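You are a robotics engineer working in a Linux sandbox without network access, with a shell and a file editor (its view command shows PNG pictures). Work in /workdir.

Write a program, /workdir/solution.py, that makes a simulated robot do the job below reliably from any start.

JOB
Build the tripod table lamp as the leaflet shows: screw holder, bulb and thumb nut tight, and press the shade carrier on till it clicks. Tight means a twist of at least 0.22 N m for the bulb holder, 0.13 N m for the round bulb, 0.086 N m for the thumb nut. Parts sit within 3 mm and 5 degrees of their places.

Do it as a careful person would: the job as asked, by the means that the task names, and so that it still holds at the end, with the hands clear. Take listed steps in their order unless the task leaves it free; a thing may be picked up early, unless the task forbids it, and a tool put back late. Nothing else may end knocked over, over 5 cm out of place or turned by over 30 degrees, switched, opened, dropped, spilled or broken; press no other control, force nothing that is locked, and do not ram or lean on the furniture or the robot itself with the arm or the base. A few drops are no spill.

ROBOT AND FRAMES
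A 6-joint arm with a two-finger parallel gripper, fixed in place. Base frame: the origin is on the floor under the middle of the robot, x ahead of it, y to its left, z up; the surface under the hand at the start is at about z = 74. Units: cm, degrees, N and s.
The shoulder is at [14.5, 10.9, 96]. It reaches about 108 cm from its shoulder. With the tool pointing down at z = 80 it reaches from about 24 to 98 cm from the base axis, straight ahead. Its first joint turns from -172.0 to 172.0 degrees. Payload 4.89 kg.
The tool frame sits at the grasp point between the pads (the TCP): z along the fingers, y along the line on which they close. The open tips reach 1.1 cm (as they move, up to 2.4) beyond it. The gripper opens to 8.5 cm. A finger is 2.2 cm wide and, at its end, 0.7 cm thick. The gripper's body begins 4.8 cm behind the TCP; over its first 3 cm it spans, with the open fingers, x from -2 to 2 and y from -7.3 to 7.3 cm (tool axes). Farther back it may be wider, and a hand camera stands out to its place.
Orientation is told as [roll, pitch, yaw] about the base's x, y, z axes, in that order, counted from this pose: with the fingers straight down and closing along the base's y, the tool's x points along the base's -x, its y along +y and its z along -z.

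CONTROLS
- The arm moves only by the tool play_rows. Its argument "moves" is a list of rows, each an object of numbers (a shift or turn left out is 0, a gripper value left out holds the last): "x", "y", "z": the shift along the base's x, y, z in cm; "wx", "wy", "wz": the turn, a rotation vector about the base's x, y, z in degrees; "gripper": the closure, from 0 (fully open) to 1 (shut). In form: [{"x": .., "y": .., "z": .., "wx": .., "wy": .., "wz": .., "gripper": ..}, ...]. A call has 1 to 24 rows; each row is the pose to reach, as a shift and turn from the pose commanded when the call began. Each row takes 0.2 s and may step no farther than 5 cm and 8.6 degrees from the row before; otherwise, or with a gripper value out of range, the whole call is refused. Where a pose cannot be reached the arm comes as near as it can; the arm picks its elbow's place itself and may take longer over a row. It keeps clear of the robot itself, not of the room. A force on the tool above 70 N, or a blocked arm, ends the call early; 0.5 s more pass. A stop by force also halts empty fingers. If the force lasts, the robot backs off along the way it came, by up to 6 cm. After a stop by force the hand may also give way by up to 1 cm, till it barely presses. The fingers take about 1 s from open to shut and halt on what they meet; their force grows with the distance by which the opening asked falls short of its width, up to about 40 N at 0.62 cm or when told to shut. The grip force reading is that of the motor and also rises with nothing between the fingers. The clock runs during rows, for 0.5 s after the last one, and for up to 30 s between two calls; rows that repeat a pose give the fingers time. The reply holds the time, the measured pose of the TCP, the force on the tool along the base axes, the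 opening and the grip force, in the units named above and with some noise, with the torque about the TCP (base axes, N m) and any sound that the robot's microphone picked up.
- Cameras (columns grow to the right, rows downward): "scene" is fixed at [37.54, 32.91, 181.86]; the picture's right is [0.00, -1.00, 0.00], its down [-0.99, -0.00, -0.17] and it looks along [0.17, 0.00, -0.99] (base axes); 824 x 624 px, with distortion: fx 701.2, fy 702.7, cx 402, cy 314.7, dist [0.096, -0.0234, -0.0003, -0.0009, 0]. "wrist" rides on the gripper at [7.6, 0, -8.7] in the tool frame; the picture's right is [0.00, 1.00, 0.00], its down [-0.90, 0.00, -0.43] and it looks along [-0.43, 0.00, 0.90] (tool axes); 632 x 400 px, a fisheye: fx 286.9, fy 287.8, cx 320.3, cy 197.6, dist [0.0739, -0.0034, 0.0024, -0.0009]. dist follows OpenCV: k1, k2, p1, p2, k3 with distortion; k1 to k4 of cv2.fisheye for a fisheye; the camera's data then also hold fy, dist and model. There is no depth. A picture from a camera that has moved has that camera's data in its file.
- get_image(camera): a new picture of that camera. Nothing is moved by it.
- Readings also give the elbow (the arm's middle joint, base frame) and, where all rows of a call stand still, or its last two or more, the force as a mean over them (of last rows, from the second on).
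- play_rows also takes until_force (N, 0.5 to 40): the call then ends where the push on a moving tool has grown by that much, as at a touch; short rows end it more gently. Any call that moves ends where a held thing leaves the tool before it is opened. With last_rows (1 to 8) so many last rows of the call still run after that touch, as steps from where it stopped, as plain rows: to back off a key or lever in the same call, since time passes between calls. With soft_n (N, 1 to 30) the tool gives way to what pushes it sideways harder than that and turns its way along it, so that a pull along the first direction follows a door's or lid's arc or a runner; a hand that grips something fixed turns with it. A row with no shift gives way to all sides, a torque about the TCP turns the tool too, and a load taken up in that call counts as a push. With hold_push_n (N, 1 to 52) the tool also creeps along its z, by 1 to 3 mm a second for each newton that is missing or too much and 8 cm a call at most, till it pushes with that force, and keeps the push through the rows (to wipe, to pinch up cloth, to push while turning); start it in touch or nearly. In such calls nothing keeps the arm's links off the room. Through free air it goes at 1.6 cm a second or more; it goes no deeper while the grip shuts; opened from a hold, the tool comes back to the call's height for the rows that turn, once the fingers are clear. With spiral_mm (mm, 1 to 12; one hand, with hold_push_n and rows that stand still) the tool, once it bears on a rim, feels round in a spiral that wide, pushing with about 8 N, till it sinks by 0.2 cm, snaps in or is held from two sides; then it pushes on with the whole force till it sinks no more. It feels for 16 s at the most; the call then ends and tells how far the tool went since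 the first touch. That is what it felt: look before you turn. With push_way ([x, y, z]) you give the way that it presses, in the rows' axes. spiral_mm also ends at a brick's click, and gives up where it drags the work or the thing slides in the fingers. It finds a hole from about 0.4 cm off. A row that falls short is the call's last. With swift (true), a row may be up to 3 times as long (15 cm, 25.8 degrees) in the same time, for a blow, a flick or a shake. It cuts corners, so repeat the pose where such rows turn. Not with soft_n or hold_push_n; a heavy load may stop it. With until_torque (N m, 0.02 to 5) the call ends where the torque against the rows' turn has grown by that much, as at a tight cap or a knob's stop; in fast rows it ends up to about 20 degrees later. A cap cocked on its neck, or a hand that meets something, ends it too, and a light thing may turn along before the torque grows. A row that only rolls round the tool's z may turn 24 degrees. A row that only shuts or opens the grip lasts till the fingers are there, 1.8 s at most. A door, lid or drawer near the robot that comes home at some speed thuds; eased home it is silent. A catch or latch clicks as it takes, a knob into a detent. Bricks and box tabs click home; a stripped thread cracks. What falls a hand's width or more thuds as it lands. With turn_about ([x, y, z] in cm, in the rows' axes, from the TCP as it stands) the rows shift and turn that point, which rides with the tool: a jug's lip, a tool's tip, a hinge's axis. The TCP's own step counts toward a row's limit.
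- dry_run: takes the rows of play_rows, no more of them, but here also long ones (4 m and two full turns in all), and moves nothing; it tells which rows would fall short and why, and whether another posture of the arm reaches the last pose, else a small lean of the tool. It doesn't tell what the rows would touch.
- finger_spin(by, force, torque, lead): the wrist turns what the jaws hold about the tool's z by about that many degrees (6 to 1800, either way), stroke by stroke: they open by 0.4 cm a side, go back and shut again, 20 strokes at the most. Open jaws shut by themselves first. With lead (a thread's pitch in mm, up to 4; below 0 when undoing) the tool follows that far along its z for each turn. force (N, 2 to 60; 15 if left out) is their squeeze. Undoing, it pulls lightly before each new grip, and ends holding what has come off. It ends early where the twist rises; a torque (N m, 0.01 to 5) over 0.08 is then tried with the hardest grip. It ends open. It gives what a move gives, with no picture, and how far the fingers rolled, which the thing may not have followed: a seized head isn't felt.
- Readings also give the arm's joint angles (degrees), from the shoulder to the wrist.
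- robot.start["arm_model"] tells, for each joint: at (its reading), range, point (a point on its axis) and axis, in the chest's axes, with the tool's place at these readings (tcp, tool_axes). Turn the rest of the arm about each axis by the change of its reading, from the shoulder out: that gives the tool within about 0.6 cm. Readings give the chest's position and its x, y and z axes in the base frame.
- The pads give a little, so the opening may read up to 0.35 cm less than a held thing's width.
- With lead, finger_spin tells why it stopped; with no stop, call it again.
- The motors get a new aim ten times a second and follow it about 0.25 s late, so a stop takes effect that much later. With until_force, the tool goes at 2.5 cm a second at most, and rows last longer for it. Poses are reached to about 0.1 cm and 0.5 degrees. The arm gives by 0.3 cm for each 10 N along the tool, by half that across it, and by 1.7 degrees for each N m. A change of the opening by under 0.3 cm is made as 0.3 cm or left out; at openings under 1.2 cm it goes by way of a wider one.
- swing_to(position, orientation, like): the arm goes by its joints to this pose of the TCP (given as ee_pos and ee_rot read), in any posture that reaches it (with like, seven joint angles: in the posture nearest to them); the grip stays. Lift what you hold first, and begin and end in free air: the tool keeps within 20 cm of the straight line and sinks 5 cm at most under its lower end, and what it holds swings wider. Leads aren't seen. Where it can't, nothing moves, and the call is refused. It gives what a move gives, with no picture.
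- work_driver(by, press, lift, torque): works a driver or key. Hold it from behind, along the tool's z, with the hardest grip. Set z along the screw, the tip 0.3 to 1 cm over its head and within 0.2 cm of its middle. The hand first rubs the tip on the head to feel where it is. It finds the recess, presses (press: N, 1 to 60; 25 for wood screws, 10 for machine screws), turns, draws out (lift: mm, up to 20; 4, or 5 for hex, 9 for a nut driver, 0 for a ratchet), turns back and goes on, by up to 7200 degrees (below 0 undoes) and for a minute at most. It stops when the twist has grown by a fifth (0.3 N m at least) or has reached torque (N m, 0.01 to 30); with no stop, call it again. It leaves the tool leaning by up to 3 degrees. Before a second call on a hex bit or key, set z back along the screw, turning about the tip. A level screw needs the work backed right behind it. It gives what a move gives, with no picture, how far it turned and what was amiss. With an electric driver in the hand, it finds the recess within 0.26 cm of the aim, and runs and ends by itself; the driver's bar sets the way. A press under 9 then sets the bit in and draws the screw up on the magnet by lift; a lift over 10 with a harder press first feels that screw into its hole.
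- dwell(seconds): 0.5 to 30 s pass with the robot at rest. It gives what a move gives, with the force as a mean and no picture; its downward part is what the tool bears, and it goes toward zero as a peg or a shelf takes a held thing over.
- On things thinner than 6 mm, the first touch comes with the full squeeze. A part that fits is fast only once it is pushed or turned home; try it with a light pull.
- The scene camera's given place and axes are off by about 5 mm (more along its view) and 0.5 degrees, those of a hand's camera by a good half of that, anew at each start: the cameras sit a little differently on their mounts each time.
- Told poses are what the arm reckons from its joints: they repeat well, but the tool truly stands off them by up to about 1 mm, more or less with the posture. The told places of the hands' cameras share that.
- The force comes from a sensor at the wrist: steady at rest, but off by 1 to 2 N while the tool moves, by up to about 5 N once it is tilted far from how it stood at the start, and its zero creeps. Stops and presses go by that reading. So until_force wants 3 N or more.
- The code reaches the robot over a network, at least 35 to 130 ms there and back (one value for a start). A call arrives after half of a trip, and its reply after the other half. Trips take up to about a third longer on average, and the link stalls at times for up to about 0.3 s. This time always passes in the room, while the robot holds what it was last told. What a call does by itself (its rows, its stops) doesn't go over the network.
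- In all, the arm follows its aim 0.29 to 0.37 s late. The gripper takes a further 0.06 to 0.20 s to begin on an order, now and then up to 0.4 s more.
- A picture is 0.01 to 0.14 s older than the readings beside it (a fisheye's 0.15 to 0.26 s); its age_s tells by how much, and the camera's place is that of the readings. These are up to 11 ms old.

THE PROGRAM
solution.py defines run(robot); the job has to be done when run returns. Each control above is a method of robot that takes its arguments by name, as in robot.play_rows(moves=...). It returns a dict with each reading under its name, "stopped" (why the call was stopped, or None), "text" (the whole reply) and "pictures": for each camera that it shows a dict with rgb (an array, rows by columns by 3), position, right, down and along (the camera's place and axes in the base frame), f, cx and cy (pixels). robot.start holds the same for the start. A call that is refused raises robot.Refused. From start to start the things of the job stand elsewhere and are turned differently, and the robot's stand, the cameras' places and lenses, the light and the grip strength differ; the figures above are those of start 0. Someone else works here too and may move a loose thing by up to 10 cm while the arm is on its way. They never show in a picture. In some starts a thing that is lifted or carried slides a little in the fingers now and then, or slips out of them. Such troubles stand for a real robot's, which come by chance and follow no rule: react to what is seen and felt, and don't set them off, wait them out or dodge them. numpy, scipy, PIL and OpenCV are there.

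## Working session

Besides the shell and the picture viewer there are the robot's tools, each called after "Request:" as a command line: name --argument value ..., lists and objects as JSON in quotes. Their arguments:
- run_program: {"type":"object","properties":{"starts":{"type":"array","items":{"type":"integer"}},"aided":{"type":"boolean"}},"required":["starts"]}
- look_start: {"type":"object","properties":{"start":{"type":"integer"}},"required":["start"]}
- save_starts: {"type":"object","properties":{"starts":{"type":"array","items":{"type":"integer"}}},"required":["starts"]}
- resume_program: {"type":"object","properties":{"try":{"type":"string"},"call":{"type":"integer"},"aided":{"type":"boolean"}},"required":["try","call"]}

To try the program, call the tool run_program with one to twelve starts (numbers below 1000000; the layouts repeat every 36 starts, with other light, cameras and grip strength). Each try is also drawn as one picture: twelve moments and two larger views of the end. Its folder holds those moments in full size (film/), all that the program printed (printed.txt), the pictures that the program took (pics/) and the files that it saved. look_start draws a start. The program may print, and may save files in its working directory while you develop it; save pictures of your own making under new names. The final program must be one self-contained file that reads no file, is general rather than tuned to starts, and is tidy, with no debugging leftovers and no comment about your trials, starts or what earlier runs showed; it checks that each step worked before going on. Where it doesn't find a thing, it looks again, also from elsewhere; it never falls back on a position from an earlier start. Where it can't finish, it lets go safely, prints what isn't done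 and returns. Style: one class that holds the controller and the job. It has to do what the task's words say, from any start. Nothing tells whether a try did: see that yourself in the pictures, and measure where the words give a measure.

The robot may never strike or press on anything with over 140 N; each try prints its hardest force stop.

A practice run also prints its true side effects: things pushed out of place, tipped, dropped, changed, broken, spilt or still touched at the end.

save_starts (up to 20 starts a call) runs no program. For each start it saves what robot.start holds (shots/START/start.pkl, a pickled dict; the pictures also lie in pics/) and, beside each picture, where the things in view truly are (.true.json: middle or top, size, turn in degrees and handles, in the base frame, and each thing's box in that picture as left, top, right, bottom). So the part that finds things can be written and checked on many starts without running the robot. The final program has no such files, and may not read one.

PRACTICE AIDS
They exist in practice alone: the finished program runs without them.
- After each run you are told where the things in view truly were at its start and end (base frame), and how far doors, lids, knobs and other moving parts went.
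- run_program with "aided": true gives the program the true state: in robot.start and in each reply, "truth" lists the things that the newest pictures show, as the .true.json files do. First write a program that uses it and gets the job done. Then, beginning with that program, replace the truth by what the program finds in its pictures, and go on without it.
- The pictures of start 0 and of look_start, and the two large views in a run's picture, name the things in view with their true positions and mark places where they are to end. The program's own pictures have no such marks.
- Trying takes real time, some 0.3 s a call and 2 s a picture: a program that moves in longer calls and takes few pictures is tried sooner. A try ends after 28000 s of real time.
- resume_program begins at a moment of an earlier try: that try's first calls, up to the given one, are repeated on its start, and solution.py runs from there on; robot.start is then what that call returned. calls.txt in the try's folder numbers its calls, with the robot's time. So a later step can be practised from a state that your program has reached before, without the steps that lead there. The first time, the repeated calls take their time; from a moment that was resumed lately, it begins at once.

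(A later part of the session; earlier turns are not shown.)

```bash
cd /workdir && cat src/c_vision.py
```

```text
# ---------------------------------------------------------------- pictures

FIELD_OF_VIEW = np.radians(62)
AREA = np.array([(-32.0, -52.0), (118.0, 112.0)])
LOWEST, TALLEST, LEAFLET_SLOPE = 7.5, 28.0, 1.85
SEEN, FOUND, SURE = 0.42, 0.55, 0.72
CAMERA_PLACE, MOUNT_SLACK = np.array([7.6, 0, -8.7]), (0.5, 0.5, 0.5, 0.4, 0.4, 0.4)
SLICE_CELL, SLICE_HEIGHTS = 0.4, (0.7, 1.3, 2.0, 2.7, 3.4, 5.1, 9.6)


def make_view(picture, tool, gap):
    u, _, v = np.linalg.svd(np.column_stack([picture[k] for k in ("right", "down", "along")]))
    return dict(rgb=np.asarray(picture["rgb"], np.uint8), told=frame(u @ v, picture["position"]), tool=tool, gap=gap,
                focal=np.array([picture["f"], picture["fy"]]), middle=np.array([picture["cx"], picture["cy"]]),
                bend=np.r_[np.array(picture["dist"])[::-1], 1.0])


def project(view, points):
    """Fisheye pixels of points in the base frame."""
    p = (points - view["pose"][:3, 3]) @ view["pose"][:3, :3]
    radius = np.maximum(np.hypot(p[..., 0], p[..., 1]), 1e-9)
    off_axis = np.arctan2(radius, p[..., 2])
    return p[..., :2] * (off_axis * np.polyval(view["bend"], off_axis ** 2) / radius)[..., None] * view["focal"] + view["middle"]


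def sample(image, pixels, interpolation=cv2.INTER_LINEAR):
    """Values of an image at a 2-D array of pixels; zero outside it."""
    return cv2.remap(image, pixels.astype(np.float32), None, interpolation)


def blot(view, mask, spheres):
    """Clears the pixels of a mask that spheres cover."""
    local = apply(inverse(view["pose"]), spheres[:, :3])
    ranges = np.linalg.norm(local, axis=1)
    ahead = (ranges > 1.3 * spheres[:, 3]) & (local[:, 2] > 0.2 * ranges)
    sizes = 1.15 * view["focal"][0] * np.arcsin(spheres[ahead, 3] / ranges[ahead])
    for pixel, size in zip(project(view, spheres[ahead, :3]), sizes):
        cv2.circle(mask, (int(pixel[0]), int(pixel[1])), int(size) + 2, 0, -1)
    return mask


def aim(view, mount, doubt=0.1):
    """Sets a view's camera pose from the mount's correction and masks the hand in it."""
    view["pose"] = view["told"] @ mount
    mask = np.zeros(view["rgb"].shape[:2], np.uint8)
    rim = view["focal"][0] * FIELD_OF_VIEW * np.polyval(view["bend"], FIELD_OF_VIEW ** 2)
    cv2.circle(mask, tuple(int(c) for c in view["middle"]), int(rim), 1, -1)
    mask[:3] = mask[-3:] = mask[:, :3] = mask[:, -3:] = 0
    hand = hand_spheres(round(view["gap"], 1))
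    hand = hand[hand[:, 2] > -9]
    view["mask"] = blot(view, mask, np.c_[apply(view["tool"], hand[:, :3]), hand[:, 3] + doubt])


def table_colour(views, level):
    """The table's colour: what most of the surface within the arm's reach shows."""
    spots = np.array([[heading(b) * r + Z * level for b in range(0, 60)] for r in range(40, 80)])
    colours = np.vstack([sample(v["rgb"], project(v, spots))[sample(v["mask"], project(v, spots)) > 0] for v in views]) * 1.0
    warmth = (colours[:, 0] - colours[:, 2]) / (colours.sum(1) + 30)
    return np.median(colours[warmth < np.percentile(warmth, 50)], axis=0)


def develop(view, table):
    """Adds the lightness and warmth channels, in which the table is neutral grey, and tells golden from red."""
    rgb = view["rgb"] / table.astype(np.float32)
    light, red = rgb.mean(2), rgb[..., 0] - rgb[..., 2]
    view["channels"] = np.dstack([light, red / np.sqrt(light + 0.08)])
    view["golden"] = cv2.GaussianBlur(rgb[..., 1] - rgb[..., 2] - 0.28 * red, None, 1.0) > 0


def outline_in(view, thing, others):
    """The part of a thing's contour that neither it, nor the hand, nor other things hide."""
    eye = view["pose"][:3, 3]
    local, tangents, weights = contour(thing, eye)
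    points = apply(thing["pose"], local)
    seen = sample(view["mask"], project(view, points)[None], cv2.INTER_NEAREST)[0] > 0
    steps = np.r_[0.15, 0.3, np.arange(0.5, min(36, np.linalg.norm(centre(thing) - eye)), 0.4)]
    rays = (points[seen, None] + unit(eye - points[seen])[:, None] * steps[:, None]).reshape(-1, 3)
    limits = np.tile(np.minimum(0.03 * steps, 0.1) - 0.05, seen.sum())
    hidden = part_distance(thing, rays, 0.05) < limits
    sight = unit(eye - centre(thing))
    for other in others:
        reach = sum(np.linalg.norm(part_box(t["kind"])[1]) for t in (thing, other))
        if other is not thing and np.linalg.norm(np.cross(centre(other) - centre(thing), sight)) < reach:
            hidden |= part_distance(other, rays, 0.15) < 0.15
    seen[seen] = ~hidden.reshape(-1, len(steps)).any(1)
    return local[seen], tangents[seen], weights[seen]


def find_edges(view, pixels, normals, weights, reach):
    """Offset and strength of the best edge across each contour point, within `reach` pixels."""
    steps = np.arange(-np.ceil(reach) - 1.5, np.ceil(reach) + 1.6, 0.5)
    lines = pixels[:, None] + normals[:, None] * steps[:, None]
    along = (normals[:, ::-1] * [1, -1])[:, None]
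    profile = sum(sample(view["channels"], lines + k * along, cv2.INTER_CUBIC) for k in (-1, 0, 1)) / 3
    slope = 2 * np.linalg.norm(ndimage.gaussian_filter1d(profile, 1.4, axis=1, order=1) * weights[:, None], axis=2)
    peaks = (slope[:, 1:-1] >= slope[:, 2:]) & (slope[:, 1:-1] >= slope[:, :-2])
    merit = np.minimum(slope[:, 1:-1], 0.2) * peaks * np.exp(-(steps[1:-1] / reach) ** 2)
    best, rows = merit.argmax(1) + 1, np.arange(len(pixels))
    a, b, c = (slope[rows, best + k] for k in (-1, 0, 1))
    offsets = steps[best] + 0.5 * np.clip(0.5 * (a - c) / np.minimum(a - 2 * b + c, -1e-9), -1, 1)
    return offsets, np.clip((b - 0.015) / 0.06, 0, 1) * (merit.max(1) > 0)


def compare(view, pose, outline, reach):
    """Contour points, how their edge offsets change as they move, the offsets and their strengths."""
    local, tangents, weights = outline
    points = apply(pose, local)
    pixels = project(view, points)
    rates = np.stack([project(view, points + 0.01 * axis) - pixels for axis in (X, Y, Z)], -1) / 0.01
    normals = unit(np.einsum("nij,nj->ni", rates, tangents @ pose[:3, :3].T))[:, ::-1] * [1, -1]
    slopes = np.einsum("ni,nij->nj", normals, rates)
    reach = max(1.8, reach * np.median(np.linalg.norm(slopes, axis=1)))
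    return (points, slopes, *find_edges(view, pixels, normals, weights, reach), reach)


def motion_rates(about, points, slopes):
    """Change of the edge offsets with shifts along and turns about a frame's axes."""
    return np.c_[slopes @ about[:3, :3], np.radians(np.cross(points - about[:3, 3], slopes) @ about[:3, :3])]


def adjust(group, views, about, slack, reaches, others=(), camera=(0,) * 6):
    """Moves a rigid group of things, and the camera on its mount, until contours lie on edges.

    The group may shift along and turn about the axes of the frame `about` by about `slack` (cm, degrees),
    the camera by about `camera`. Returns the correction to the mount.
    """
    slack, state = np.r_[slack, camera], np.zeros(12)
    starts, cameras = [thing["pose"] for thing in group], [view["pose"] for view in views]
    for stage, reach in enumerate(reaches):
        if stage % 3 == 0:
            outlines = [(thing, view, outline_in(view, thing, others)) for thing in group for view in views]
        blocks = []
        for thing, view, outline in outlines:
            if len(outline[0]) >= 5:
                points, slopes, offsets, strengths, pixels = compare(view, thing["pose"], outline, reach)
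                rates = np.c_[motion_rates(about, points, slopes), -motion_rates(view["pose"], points, slopes)]
                trust = strengths * min(1, 25 / len(points)) / 0.3 ** 2
                blocks.append(np.c_[rates * slack, offsets, trust, np.full(len(points), max(0.45, pixels / 4))])
        if not blocks:
            break
        table = np.vstack(blocks)
        rates, (offsets, trust, scale), change = table[:, :-3], table[:, -3:].T, 0 * state
        for _ in range(6):
            weighted = rates.T * trust / (1 + ((rates @ change - offsets) / scale) ** 2)
            change = np.linalg.solve(weighted @ rates + np.eye(12), weighted @ offsets - state)
        state += change
        for thing, start in zip(group, starts):
            thing["pose"] = about @ twist((state * slack)[:6]) @ inverse(about) @ start
        for view, pose in zip(views, cameras):
            view["pose"] = pose @ twist((state * slack)[6:])
    return twist((state * slack)[6:])


def agreement(thing, view, others=()):
    """Share of a thing's visible contour that lies on edges in a view, and the number of its points."""
    outline = outline_in(view, thing, others)
    if len(outline[0]) < 8:
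        return 0.0, 0
    _, slopes, offsets, strengths, _ = compare(view, thing["pose"], outline, 0.12)
    tolerance = np.maximum(0.9, 0.1 * np.linalg.norm(slopes, axis=1))
    return float(np.mean(strengths * np.exp(-(offsets / tolerance) ** 2))), len(offsets)


def score(group, views, others=()):
    """Share of all the things' contour points in all the views that lie on edges."""
    shares, counts = np.array([agreement(thing, view, others) for thing in group for view in views] + [(0, 4)]).T
    return float(shares @ counts / counts.sum())


def best_views(thing, views, most):
    """The nearest views that show a thing's middle."""
    spot = centre(thing)
    showing = [v for v in views if sample(v["mask"], project(v, spot)[None, None], cv2.INTER_NEAREST).any()]
    return sorted(showing, key=lambda v: np.linalg.norm(v["pose"][:3, 3] - spot))[:most]


def resting_slack(thing, shift=1.0, level=0.0):
    """Frame and slack for fitting a thing that rests on the table."""
    pose, kind = thing["pose"], thing["kind"]
    if kind in ("bulb", "carrier") and lies(thing):
        axes = turn(Z, bearing(pose[:3, 2]))
        return frame(axes, centre(thing)), (shift, shift, 0.1, 8 * (kind == "carrier"), 2, 10)
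    return frame(pos=centre(thing)), (shift, shift, level, 0, 0, 10 * (kind in ("foot", "leg", "carrier", "shade")))


def grid(cell, height):
    xs, ys = (np.arange(low, high, cell) for low, high in AREA.T)
    return np.stack([*np.meshgrid(xs, ys, indexing="ij"), np.full((len(xs), len(ys)), height)], -1).astype(np.float32)


def tones(view):
    """How warm, how white and how blue each pixel is, from 0 to 1."""
    light, warmth = cv2.split(view["channels"])
    warm = cv2.GaussianBlur(warmth * np.sqrt(light + 0.08) / (light + 0.15), None, 0.7)
    around = cv2.medianBlur(np.clip(light * 110, 0, 255).astype(np.uint8), 71) / np.float32(110)
    white = np.clip((light / (around + 0.02) - 1.0) / 0.25, 0, 1) * np.clip((0.3 - abs(warm)) / 0.1, 0, 1)
    return np.dstack([np.clip((warm - 0.2) / 0.3, 0, 1) * view["golden"], white, np.clip((-warm - 0.15) / 0.25, 0, 1)])


def colour_slices(views, level):
    """For each height, how well all views agree that a cell is warm, white or blue."""
    grids = [grid(SLICE_CELL, level + height) for height in SLICE_HEIGHTS]
    totals = np.zeros((len(grids), *grids[0].shape[:2], 4), np.float32)
    for view in views:
        image = np.dstack([np.log(0.1 + 0.9 * tones(view)), np.ones(view["mask"].shape, np.float32)]) * view["mask"][..., None]
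        for total, cells in zip(totals, grids):
            total += sample(image, project(view, cells))
    return np.exp((totals[..., :3] - 1) / (totals[..., 3:] + 0.43))


def template(kind, rest):
    """For each slice that cuts a resting part, a mask that counts its inside up and its surroundings down."""
    surface = SHAPES[kind][0][1]
    pieces = [piece for piece in SHAPES[kind] if piece[1] == surface]
    middle = centre(part(kind, rest)) * [1, 1, 0]
    n = int((max(part_box(kind)[1]) + 2.5) / SLICE_CELL)
    cells = np.mgrid[-n:n + 1, -n:n + 1, 0:1].reshape(3, -1).T * SLICE_CELL + middle
    d = np.array([shape_distance(pieces, apply(inverse(rest), cells + Z * h)) for h in SLICE_HEIGHTS])
    inside = (d < 0.15).reshape(len(d), 2 * n + 1, -1)
    around = ((d > 0.6) & (d < 1.6)).reshape(inside.shape) & inside.any((1, 2))[:, None, None]
    masks = (inside / inside.sum() - around / around.sum()).astype(np.float32)
    return {i: mask for i, mask in enumerate(masks) if mask.any()}, middle


def proposals(kind, slices, level, count):
    """Likely resting poses of a kind of part, best first."""
    tone = {WHITE: 1, BLUE: 2}.get(SHAPES[kind][0][1], 0)
    planes = [np.ascontiguousarray(s[..., tone]) for s in slices]
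    found = []
    for rest, period in RESTS[kind]:
        masks, middle = template(kind, rest)
        best, yaws = np.zeros_like(planes[0]), np.zeros_like(planes[0])
        for yaw in range(0, max(period, 1), 15 if kind == "bulb" else 9):
            fit = 0
            for i, mask in masks.items():
                spin = cv2.getRotationMatrix2D((len(mask) // 2,) * 2, yaw, 1)
                fit = fit + cv2.filter2D(planes[i], -1, cv2.warpAffine(mask, spin, mask.shape))
            yaws[fit > best], best = yaw, np.maximum(best, fit)
        for i, j in np.argwhere((best == ndimage.maximum_filter(best, 11)) & (best > 0.05)):
            spot = frame(turn(Z, yaws[i, j]), [*(AREA[0] + SLICE_CELL * np.array([i, j])), level])
            found.append((best[i, j], spot @ shifted(rest, -middle)))
    return [part(kind, pose) for _, pose in sorted(found, key=lambda f: -f[0])[:count]]


def face_sockets(foot, views):
    """Turns the foot's frame till its sockets lie on the dark holes."""
    spots = apply(foot["pose"], [[heading(a + b) * SOCKET_RADIUS + Z * FOOT_TOP for a in range(120)] for b in (0, 120, 240)])
    light = sum(np.where(sample(v["mask"], project(v, spots)), sample(v["channels"], project(v, spots))[..., 0], 1) for v in views)
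    foot["pose"] = foot["pose"] @ frame(turn(Z, ndimage.gaussian_filter1d(light.sum(0), 4, mode="wrap").argmin()))


def overlaps(a, b):
    """Whether two things would have to share much of their room."""
    if {a["kind"], b["kind"]} == {"bulb", "stand"} and not lies(a) and not lies(b):
        return False
    return max((part_distance(t, placed_spheres(u)[:, :3], 0.2) < 0.2).mean() for t, u in ((a, b), (b, a))) > 0.2


def lookalikes(thing):
    """Other resting poses that show nearly the same outline."""
    kind, pose = thing["kind"], thing["pose"]
    if kind == "leg":
        along = unit([LEG_OFFSET, 0, -LEG_KINK])
        return [pose @ frame(turn(along, flip), along * slide) for flip in (0, 180) for slide in (-0.9, 0, 0.9)]
    if kind == "bulb" and lies(thing):
        globe = frame(pos=apply(pose, Z * GLOBE_HEIGHT))
        return [globe @ frame(turn(Z, yaw)) @ inverse(globe) @ pose for yaw in range(30, 360, 30)]
    if kind == "carrier" and lies(thing):
        return [pose @ frame(turn(Z, roll)) for roll in (28, -28)]
    period = {"carrier": 180, "shade": 120}.get(kind, 0)
    return [pose @ frame(turn(Z, yaw)) for yaw in range(15, period, 15)]


def bulb_in(stand):
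    return part("bulb", shifted(stand["pose"], STAND_FLOOR * Z))


def tried(thing, views, known):
    """Fits a proposed part to the views that show it best; returns its score and the part."""
    near = best_views(thing, views, 5)
    if len(near) < 2:
        return 0.0, thing
    if thing["kind"] == "foot":
        face_sockets(thing, near)
    if thing["kind"] == "stand":
        known = known + [bulb_in(thing)]
    adjust([thing], near, *resting_slack(thing), (0.7, 0.5, 0.35, 0.25, 0.15), known)
    return score([thing], near, known), thing


def detect(kind, count, views, slices, level, known):
    """Finds up to `count` loose parts of a kind, each checked by its outline in several views."""
    found, least = [], FOUND if SHAPES[kind][0][1] == WHITE else SEEN
    stood = [bulb_in(t) for t in known if (kind, t["kind"]) == ("bulb", "stand")]
    for thing in stood + proposals(kind, slices, level, 30):
        sure = [t for merit, t in found if merit > SURE]
        if len(sure) < count and not any(overlaps(thing, t) for t in known + sure):
            found.append(tried(thing, views, known))
    chosen = []
    for merit, thing in sorted(found, key=lambda f: -f[0]):
        if merit > 0.7 * least and len(chosen) < count and not any(overlaps(thing, t) for t in known + chosen):
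            rivals = [tried(part(kind, pose), views, known) for pose in lookalikes(thing)]
            merit, thing = max([(merit, thing)] + rivals, key=lambda f: f[0])
            chosen += [thing] * (merit > least)
    return chosen


def bare_table(view):
    """Pixels that show bare table: wide, smooth, grey regions."""
    smooth = cv2.GaussianBlur(view["channels"], None, 1.5) * np.float32([1, 0.7])
    slope = np.sqrt((cv2.Sobel(smooth, -1, 1, 0) ** 2 + cv2.Sobel(smooth, -1, 0, 1) ** 2).sum(2)) / 8
    plain = (slope < 0.019) & (abs(smooth[..., 1]) < 0.1) & (smooth[..., 0] > 0.35) & (view["mask"] > 0)
    plain = cv2.morphologyEx(plain.astype(np.uint8), cv2.MORPH_OPEN, np.ones((3, 3), np.uint8))
    _, labels, stats, _ = cv2.connectedComponentsWithStats(plain, connectivity=4)
    wide = np.flatnonzero(stats[:, cv2.CC_STAT_AREA] > 2500)
    bare = np.isin(labels, wide[wide > 0]).astype(np.uint8)
    return cv2.morphologyEx(cv2.dilate(bare, np.ones((3, 3), np.uint8)), cv2.MORPH_CLOSE, np.ones((5, 5), np.uint8))


def hull(mask):
    corners = cv2.convexHull(np.argwhere(mask)[:, ::-1].astype(np.int32))
    return cv2.fillConvexPoly(np.zeros(mask.shape, np.uint8), corners, 1) > 0


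def rectangle(mask):
    corners = cv2.boxPoints(cv2.minAreaRect(np.argwhere(mask)[:, ::-1].astype(np.int32)))
    return cv2.fillConvexPoly(np.zeros(mask.shape, np.uint8), corners.round().astype(np.int32), 1) > 0


def pieces_of(mask, least):
    """A mask without its connected pieces of less than `least` cells."""
    labels, _ = ndimage.label(mask)
    return mask & (np.bincount(labels.ravel())[labels] >= least)


def distances_to(thing, spots):
    """Distances of spots from a thing, as seen from above."""
    return KDTree(placed_spheres(thing)[:, :2]).query(spots[..., :2])[0]


def lean_back(heights, base):
    """Lowers the front of leaflets: tall things that lean away from a long, straight edge facing the robot."""
    labels, _ = ndimage.label(pieces_of(heights > 0.5 * TALLEST, 200))
    for label in range(1, labels.max() + 1):
        cells = np.argwhere(labels == label) + AREA[0] - base[:2]
        edges = []
        for back in bearing(cells.mean(0)) + np.arange(-60, 60.0):
            depths = cells @ heading(back)[:2]
            fronts = np.arange(depths.min(), depths.max(), 0.25)
            before, at, behind = (np.searchsorted(np.sort(depths), fronts + k) for k in (-2, 0, 2))
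            lengths = (behind - 2 * at + before) / 2
            edges.append((lengths.max(), depths - fronts[lengths.argmax()]))
        length, depths = max(edges, key=lambda edge: edge[0])
        if length > 27:
            slope = np.where(depths > -1.5, np.maximum(LOWEST, LEAFLET_SLOPE * (depths + 1)), TALLEST)
            heights[labels == label] = np.minimum(heights[labels == label], slope)


def obstacle_heights(views, known, level, base):
    """Heights of all that isn't a known part, and where the table is bare, in cells of 1 cm.

    A spot is free down to the lowest line of sight that passes over it to bare table. Beyond the
    table's outline and the robot's own surroundings stand walls.
    """
    ground = grid(1.0, level)
    votes = []
    for view in views:
        usable = view["mask"].copy()
        for thing in known:
            blot(view, usable, placed_spheres(thing) + [0, 0, 0, 0.4])
        votes.append(sample(np.dstack([bare_table(view) * usable, usable]).astype(np.float32), project(view, ground)))
    bare, seen = sum(votes).transpose(2, 0, 1)
    table = pieces_of(bare > 0.45 * np.maximum(seen, 1), 1000)
    if not table.any():
        raise RuntimeError("no table in sight")
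    ranges = np.linalg.norm(ground[..., :2] - base[:2], axis=-1)
    outline = hull(table | ndimage.binary_erosion(rectangle(table)) & (ranges > 75))
    for thing in known:
        under = distances_to(thing, ground) < 2.2
        table |= ndimage.binary_fill_holes(under) & outline
    blocked = pieces_of(ndimage.binary_opening(outline & ~table & ((seen > 0.5) | (ranges > 42)), np.ones((2, 2))), 7)
    heights = np.where(blocked, TALLEST, 0.0)
    for height in np.arange(LOWEST, TALLEST, 2.0):
        for view, vote in zip(views, votes):
            eye = view["pose"][:3, 3]
            ends = eye[:2] + (ground[..., :2] - eye[:2]) * (eye[2] - level) / max(eye[2] - level - height, 1)
            through = sample(vote[..., 0] * table, (ends - AREA[0])[..., ::-1]) > 0.9
            heights[through] = np.minimum(heights[through], height)
    lean_back(heights, base)
    heights[~hull(outline | (ranges < 38))] = np.inf
    return heights, outline & ~blocked


def distance_field(heights):
    """Signed distance from the obstacles, in cells of 1 cm above the table."""
    free = heights[..., None] <= np.arange(50)
    return np.where(free, ndimage.distance_transform_edt(free), 1 - ndimage.distance_transform_edt(~free)) - 0.6
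```

```bash
cd /workdir && cat src/d_arm.py src/e_grasps.py
```

```text
# ---------------------------------------------------------------- arm and clearance

BODY_CORNER, BODY_RADIUS, SELF_MARGIN = (14.0, -6.5), 20.0, 3.0


def arm_layout(start):
    """Link lengths and joint ranges, read from the arm's own description."""
    model = start["arm_model"]
    point = np.array(model["point"]) + start["chest position"]
    tcp = np.array(model["tcp"]) + start["chest position"]
    side = heading(model["at"][0] + 90)
    flat = point - np.outer((point - point[0]) @ side, side)
    return dict(
        base=point[0],
        upper=np.linalg.norm(flat[3] - flat[1]),
        fore=np.linalg.norm(flat[4] - flat[3]),
        link=np.linalg.norm(flat[6] - flat[5] + np.array(model["axis"][6]) * ((flat[5] - flat[6]) @ model["axis"][6])),
        hand=(tcp - point[5]) @ model["axis"][6],
        offset=(point[5] - point[0]) @ side,
        limits=np.delete(np.array(model["range"]), 2, axis=0))


def arm_chain(arm, q):
    """Tool pose at these joint angles, and the corner points of the arm."""
    out, side = heading(q[0]), heading(q[0] + 90)
    a, b, c, d = np.radians([q[1], q[1] + q[2], q[1] + q[2] - q[3], q[4]])
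    elbow = arm["base"] + arm["upper"] * (np.sin(a) * out + np.cos(a) * Z)
    first = elbow + arm["fore"] * (np.sin(b) * out + np.cos(b) * Z)
    link = np.cos(c) * out - np.sin(c) * Z
    second = first + arm["offset"] * side
    third = second + arm["link"] * link
    z = np.cos(d) * side - np.sin(d) * (np.sin(c) * out + np.cos(c) * Z)
    x = turn(z, q[5]) @ -link
    tool = frame(np.column_stack([x, np.cross(z, x), z]), third + arm["hand"] * z)
    return tool, (elbow, first, second, third)


def arm_joints(arm, tool):
    """Joint angles for a tool pose, elbow up and well within all limits, or None."""
    z = tool[:3, 2]
    third = tool[:3, 3] - arm["hand"] * z - arm["base"]
    radius = np.hypot(*third[:2])
    if radius < 1.7 * arm["offset"]:
        return None
    q1 = bearing(third) - np.degrees(np.arcsin(arm["offset"] / radius))
    out, side = heading(q1), heading(q1 + 90)
    pitch = np.arctan2(-z @ out, -z[2])
    link = np.cos(pitch) * out - np.sin(pitch) * Z
    first = third - arm["link"] * link
    reach, rise, a, b = first @ out, first[2], arm["upper"], arm["fore"]
    bend = (reach ** 2 + rise ** 2 - a * a - b * b) / (2 * a * b)
    if not np.cos(np.radians(160)) < bend < np.cos(np.radians(14)):
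        return None
    q3 = np.arccos(bend)
    q2 = np.arctan2(reach, rise) - np.arctan2(b * np.sin(q3), a + b * bend)
    q6 = np.arctan2(np.cross(-link, tool[:3, 0]) @ z, -link @ tool[:3, 0])
    q = np.r_[q1, np.degrees([q2, q3, q2 + q3 - pitch, np.arccos(np.clip(z @ side, -1, 1)), q6])]
    inside = np.all(q > arm["limits"][:, 0] + 3) and np.all(q < arm["limits"][:, 1] - 3)
    return q if inside and 15 < q[4] < 143 else None


def finger_reach(gap):
    """How far the finger tips stand beyond the TCP at this opening."""
    return 1.1 + 5.75 * (np.sqrt(1 - ((gap / 2 - 0.57) / 5.75) ** 2) - 0.765)


def beads(a, b, radius, step=None):
    """A row of spheres (x, y, z, radius) that covers a capsule."""
    n = int(np.ceil(np.linalg.norm(np.subtract(b, a)) / (step or radius))) + 1
    return np.c_[np.linspace(a, b, n), np.full(n, radius)]


@functools.lru_cache(maxsize=None)
def hand_spheres(gap):
    """Spheres that fill the hand, in the tool frame."""
    end, half = finger_reach(gap), gap / 2
    swing = np.radians(40) - np.arcsin((half - 0.57) / 5.75)
    crank = (3.06 + 3.15 * np.cos(swing) + 0.38 * np.sin(swing), -8.35 + 3.15 * np.sin(swing) - 0.38 * np.cos(swing))
    knuckle, hinge = (half + 2.55, end - 5.1), (half + 0.75, end - 4.45)
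    links = [((half + 0.38, end - 0.33), (half + 0.38, end - 3.75), 0.38, (-0.77, 0, 0.77)),
             ((half + 0.75, end - 3.5), knuckle, 0.55, (-0.55, 0.55)),
             (knuckle, crank, 0.6, (-0.8, 0.8)),
             (crank, (3.06, -8.35), 0.7, (0,)),
             (hinge, (1.32, -7.75), 0.6, (-1.35, 0, 1.35))]
    rows = [beads((x, s * a[0], a[1]), (x, s * b[0], b[1]), radius, 0.7)
            for a, b, radius, offsets in links for x in offsets for s in (-1, 1)]
    rows += [beads((0, -1.8, -7.0), (0, 1.8, -7.0), 2.1), beads((0, 0, -10.5), (0, 0, -20), 4.1, 2),
             beads((3, 0, -12), (6.5, 0, -10.7), 1.0), beads((8.2, 0, -10), (8.2, 0, -10), 2.3)]
    rows += [beads((x, y, -8.6), (x, y, -11.2), 1.2) for x in (-4.2, -5.5) for y in (-0.7, 0.7)]
    return np.vstack(rows)


def robot_spheres(arm, q, gap, load=None):
    """Spheres that fill the arm, the hand and its load; None where the robot would meet itself."""
    tool, (elbow, first, second, third) = arm_chain(arm, q)
    side = second - first
    if any((end[:2] < BODY_CORNER).all() for end in (elbow, elbow + side)):
        return None
    if any(np.hypot(*(joint - arm["base"])[:2]) < BODY_RADIUS for joint in (first, second, third)):
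        return None
    hand = hand_spheres(round(gap, 1))
    hand = hand if load is None else np.vstack([hand, load])
    hand = np.c_[apply(tool, hand[:, :3]), hand[:, 3]]
    links = np.vstack([beads(arm["base"] + side, elbow + side, 6.0), beads(elbow, first, 5.0)])
    if (cdist(hand[:, :3], links[:, :3]) - links[:, 3] - hand[:, 3:]).min() < SELF_MARGIN:
        return None
    return np.vstack([hand, links[4:], beads(first - 0.15 * side, second, 5.0, 3),
                      beads(second - 0.2 * (third - second), third, 4.7, 3),
                      beads(third - 2 * tool[:3, 2], third + 4 * tool[:3, 2], 4.7, 3)])


def straight(start, end, step):
    """Poses along a straight line, no more than `step` cm and 7 degrees apart."""
    way = difference(start, end)
    n = int(max(np.linalg.norm(way[:3]) / step, np.linalg.norm(way[3:]) / 7)) + 1
    return [moved(start, way * (i + 1) / n) for i in range(n)]


def joint_distance(a, b):
    """The most, in cm, that the tool can travel between two sets of joint angles."""
    return abs(b - a) @ [1.7, 1.5, 1.1, 0.6, 0.6, 0.4]


def joint_steps(a, b):
    """Joint angles from a to b in steps that move the tool by less than a row may."""
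    return np.linspace(a, b, int(joint_distance(a, b) / 4) + 2)[1:]


def cheapest_path(lengths, surcharge):
    """Nodes on the cheapest way from node 0 to node 1; a link's surcharge is worked out only when it is wanted."""
    priced = set()
    while True:
        total, before = csgraph.dijkstra(lengths, indices=0, return_predecessors=True)
        if total[1] == np.inf:
            return None
        path = [1]
        while path[0]:
            path.insert(0, before[path[0]])
        links = list(zip(path, path[1:]))
        unpriced = [link for link in links[-1:] + links if link not in priced]
        if not unpriced:
            return path
        priced.add(unpriced[0])
        lengths[unpriced[0]] += surcharge(*unpriced[0])


def thinned(start, poses):
    """Leaves out the poses that a row of at most 4 cm and 7.5 degrees can pass over."""
    kept = [start]
    for pose, following in zip(poses, poses[1:]):
        if not alike(kept[-1], following, 4, 7.5):
            kept.append(pose)
    return kept[1:] + poses[-1:]


def backed(tool, distance):
    return shifted(tool, -distance * tool[:3, 2])


def leaning(azimuth, tilt, roll=0):
    """Orientation of a tool that points down, leant towards an azimuth, then rolled."""
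    return turn(Z, azimuth) @ turn(Y, -tilt) @ turn(Z, roll) @ TOOL_DOWN


# ---------------------------------------------------------------- grasps and seats

# Round parts: width between the pads, and how low on the part the finger tips go.
ROUND_GRIPS = {"foot": (0.98, 14.6), "hub": (5.7, 0.35), "holder": (4.46, 1.2), "bulb": (3.85, GLOBE_HEIGHT - 1.2),
               "shade": (2.36, 9.82), "nut": (2.66, 0.55)}


def seat_on(base, height, entry, looks, beside=0.0, travel=0.0):
    """How a part goes onto its base: its height there when set down, how far it enters, the heights above
    that at which to look, how far beside the hole to feel for the rim, and its way when screwed or pressed."""
    return SimpleNamespace(base=base, height=height, entry=entry, looks=looks, beside=beside, travel=travel)


SEATS = {"leg": seat_on("foot", SOCKET_FLOOR + LEG_HALF, 1.4, (3.0,), 1.2),
         "hub": seat_on("foot", 13.0, 2.0, (5.0,)),
         "holder": seat_on("hub", 2.4, 0.8, (3.0,), 0.9, 0.4),
         "bulb": seat_on("holder", 2.85, 0.7, (2.8,), 1.25, 0.8),
         "carrier": seat_on("holder", 1.3, 2.05, (9.0, 3.2), travel=0.9),
         "shade": seat_on("carrier", SADDLE_TOP - BOSS_BOTTOM, 2.0, (13.0, 4.0)),
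         "nut": seat_on("shade", BOSS_TOP + 0.53, 0.27, (2.4,), 0.7, 0.53)}
STAND_SEAT = seat_on("stand", STAND_FLOOR, 1.6, (3.5,), 1.35)
SEAT_YAWS = {"carrier": range(30, 360, 60), "shade": range(60, 360, 120)}

# Steps along and across the hand camera's line of sight by which a part feels for its hole, nearest first.
PROBES = sorted(((i, j) for i in range(-4, 5) for j in range(-2, 3) if np.hypot(i, 1.6 * j) < 4.1),
                key=lambda step: np.hypot(step[0], 1.6 * step[1]))

# Screwed parts: the thread's pitch in mm, the twist in N m to which they are tightened, and how far in cm
# the hand bears down meanwhile, so that what lies beneath doesn't turn along.
THREADS = {"holder": (1.5, 0.33, 0.5), "bulb": (2.6, 0.2, 0.25), "nut": (0.85, 0.15, 0.45)}


def grasp(rot, tips, width, cost=0.0):
    """A hold on a part: the tool's pose in the part's frame, with the finger tips' middle at `tips`."""
    return dict(pose=frame(rot, tips - rot[:, 2] * finger_reach(width)), width=width, opening=width + 1.3, cost=cost)


def tool_axes(z, y):
    return np.column_stack([np.cross(y, z), y, z])


def round_grasps(kind, tilts):
    width, low = ROUND_GRIPS[kind]
    for tilt, azimuth in itertools.product(tilts, range(0, 360, 20)):
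        rot = leaning(azimuth, tilt)
        inset = 1.1 - min(abs(tilt) / 40, 0.5)
        corner = Z * low - np.sign(tilt or 1) * inset * heading(azimuth)
        yield grasp(rot, corner - np.sign(tilt or 1) * 1.1 * rot[:, 0], width, abs(tilt) / 40)


def leg_grasps(leg, final):
    """Holds on a lying leg's slanted middle; the final ones lean so that it can be stood up."""
    up = Y * np.sign(leg["pose"][2, 1])
    choices = ((50, 1.0, 0), (56, 1.5, 0.15), (60, 2.0, 0.3))
    if not final:
        choices = [(slope, 1.1 if slope < 90 else -1.1, abs(slope - 90) / 40) for slope in (89, 75, 60, 45, 105, 120)]
    for end, (slope, offset, cost) in itertools.product((1, -1), choices):
        along = end * unit([LEG_OFFSET, 0, -LEG_KINK])
        z = np.cos(np.radians(slope)) * along - np.sin(np.radians(slope)) * up
        rot = tool_axes(z, np.cross(along, up) * -1)
        rot = rot if rot[:, 0] @ along > 0 else tool_axes(z, -rot[:, 1])
        corner = along * (offset if final else -offset) - 0.5 * up
        yield grasp(rot, corner + np.sign(90 - slope) * 1.1 * rot[:, 0], 2 * LEG_WIDTH, cost)


def lying_bulb_grasps(bulb, final):
    """Holds on the globe; the final ones lean towards the cap, so that the bulb can be stood up."""
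    up = bulb["pose"][2, :3]
    across = unit(np.cross(up, Z))
    pitches = (28, 18, 38) if final else range(-50, 51, 10)
    for pitch, yaw, roll, flip in itertools.product(pitches, (0, 15, -15), (0,) if final else (0, 12, -12, 22, -22), (1, -1)):
        y = turn(up, yaw) @ across
        spin = turn(np.cross(y, up), roll)
        rot = spin @ tool_axes(turn(y, pitch) @ -up, flip * y)
        past = 1.1 - abs(roll) / 35 - max(abs(pitch) - 30, 0) / 80
        cost = abs(pitch - 28 * final) / 50 + abs(yaw) / 40 + abs(roll) / 20 + 0.3 * final * (rot[2, 0] > 0)
        yield grasp(rot, Z * GLOBE_HEIGHT + past * rot[:, 2], ROUND_GRIPS["bulb"][0], cost)


def carrier_grasps(carrier, final):
    """Holds across both wires, or across the ring where the wires lie one above the other."""
    up = carrier["pose"][2, :3]
    roll = np.degrees(np.arcsin(np.clip(up[0], -1, 1))) * np.sign(up[1])
    if not lies(carrier):
        holds = [(X, 6.0, 1.0, 5.66, 0)]
    elif abs(roll) > 32:
        holds = [(unit(np.cross(up, Z)), 0.9, 1.0, 5.36, 0)]
    else:
        holds = [(heading(-share * roll), height, past + abs(share * roll) / 35, 5.28 * heading(share * roll)[0] + 0.38,
                  share + 1.1 - past)
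                 for share, height in ((0, 4.5), (0, 3.5), (0.25, 3.3), (0.5, 3.3), (0.65, 2.6)) for past in (1.1, 0.85, 0.6)]
    slopes = (75, 65, 85, 55, 45) if final else range(45, 150, 10)
    for (y, height, past, width, cost), slope, side, flip in itertools.product(holds, slopes, (1, -1), (1, -1)):
        rot = tool_axes(turn(side * y, slope) @ -Z, flip * y)
        awkward = abs(slope - (75 if final else 100)) / 60 + 0.4 * final * (rot[2, 0] > 0)
        if rot[:, 2] @ up < -0.1:
            yield grasp(rot, Z * height + past * rot[:, 2], width, cost + awkward)


def grasps(thing, final):
    """Holds by which a part can be fitted (final), or just carried to a better place."""
    kind = thing["kind"]
    if kind == "leg":
        return list(leg_grasps(thing, final))
    if kind == "carrier":
        return list(carrier_grasps(thing, final))
    if kind == "bulb" and lies(thing):
        return list(lying_bulb_grasps(thing, final))
    if not final:
        return list(round_grasps(kind, (0, 12, 24, 34, -24, -36, -48)))
    return list(round_grasps(kind, {"shade": (0, 8, 16, 24), "hub": (0, 10, 20)}.get(kind, (0,))))


def seat_poses(kind, seat, foot_yaw=0, taken=()):
    """Poses that a part may take on its base, in the base's frame, in which the foot is turned by `foot_yaw`."""
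    if kind != "leg":
        return [frame(turn(Z, foot_yaw + yaw), Z * seat.height) for yaw in SEAT_YAWS.get(kind, range(0, 360, 20))]
    upright = [frame(turn(Z, a), heading(a) * (SOCKET_RADIUS - LEG_OFFSET) + Z * seat.height) for a in (0, 120, 240)]
    return [pose @ frame(turn(Y, flip)) for pose in upright for flip in (0, 180)
            if all(np.linalg.norm(pose[:3, 3] - spot) > 2 for spot in taken)]
```

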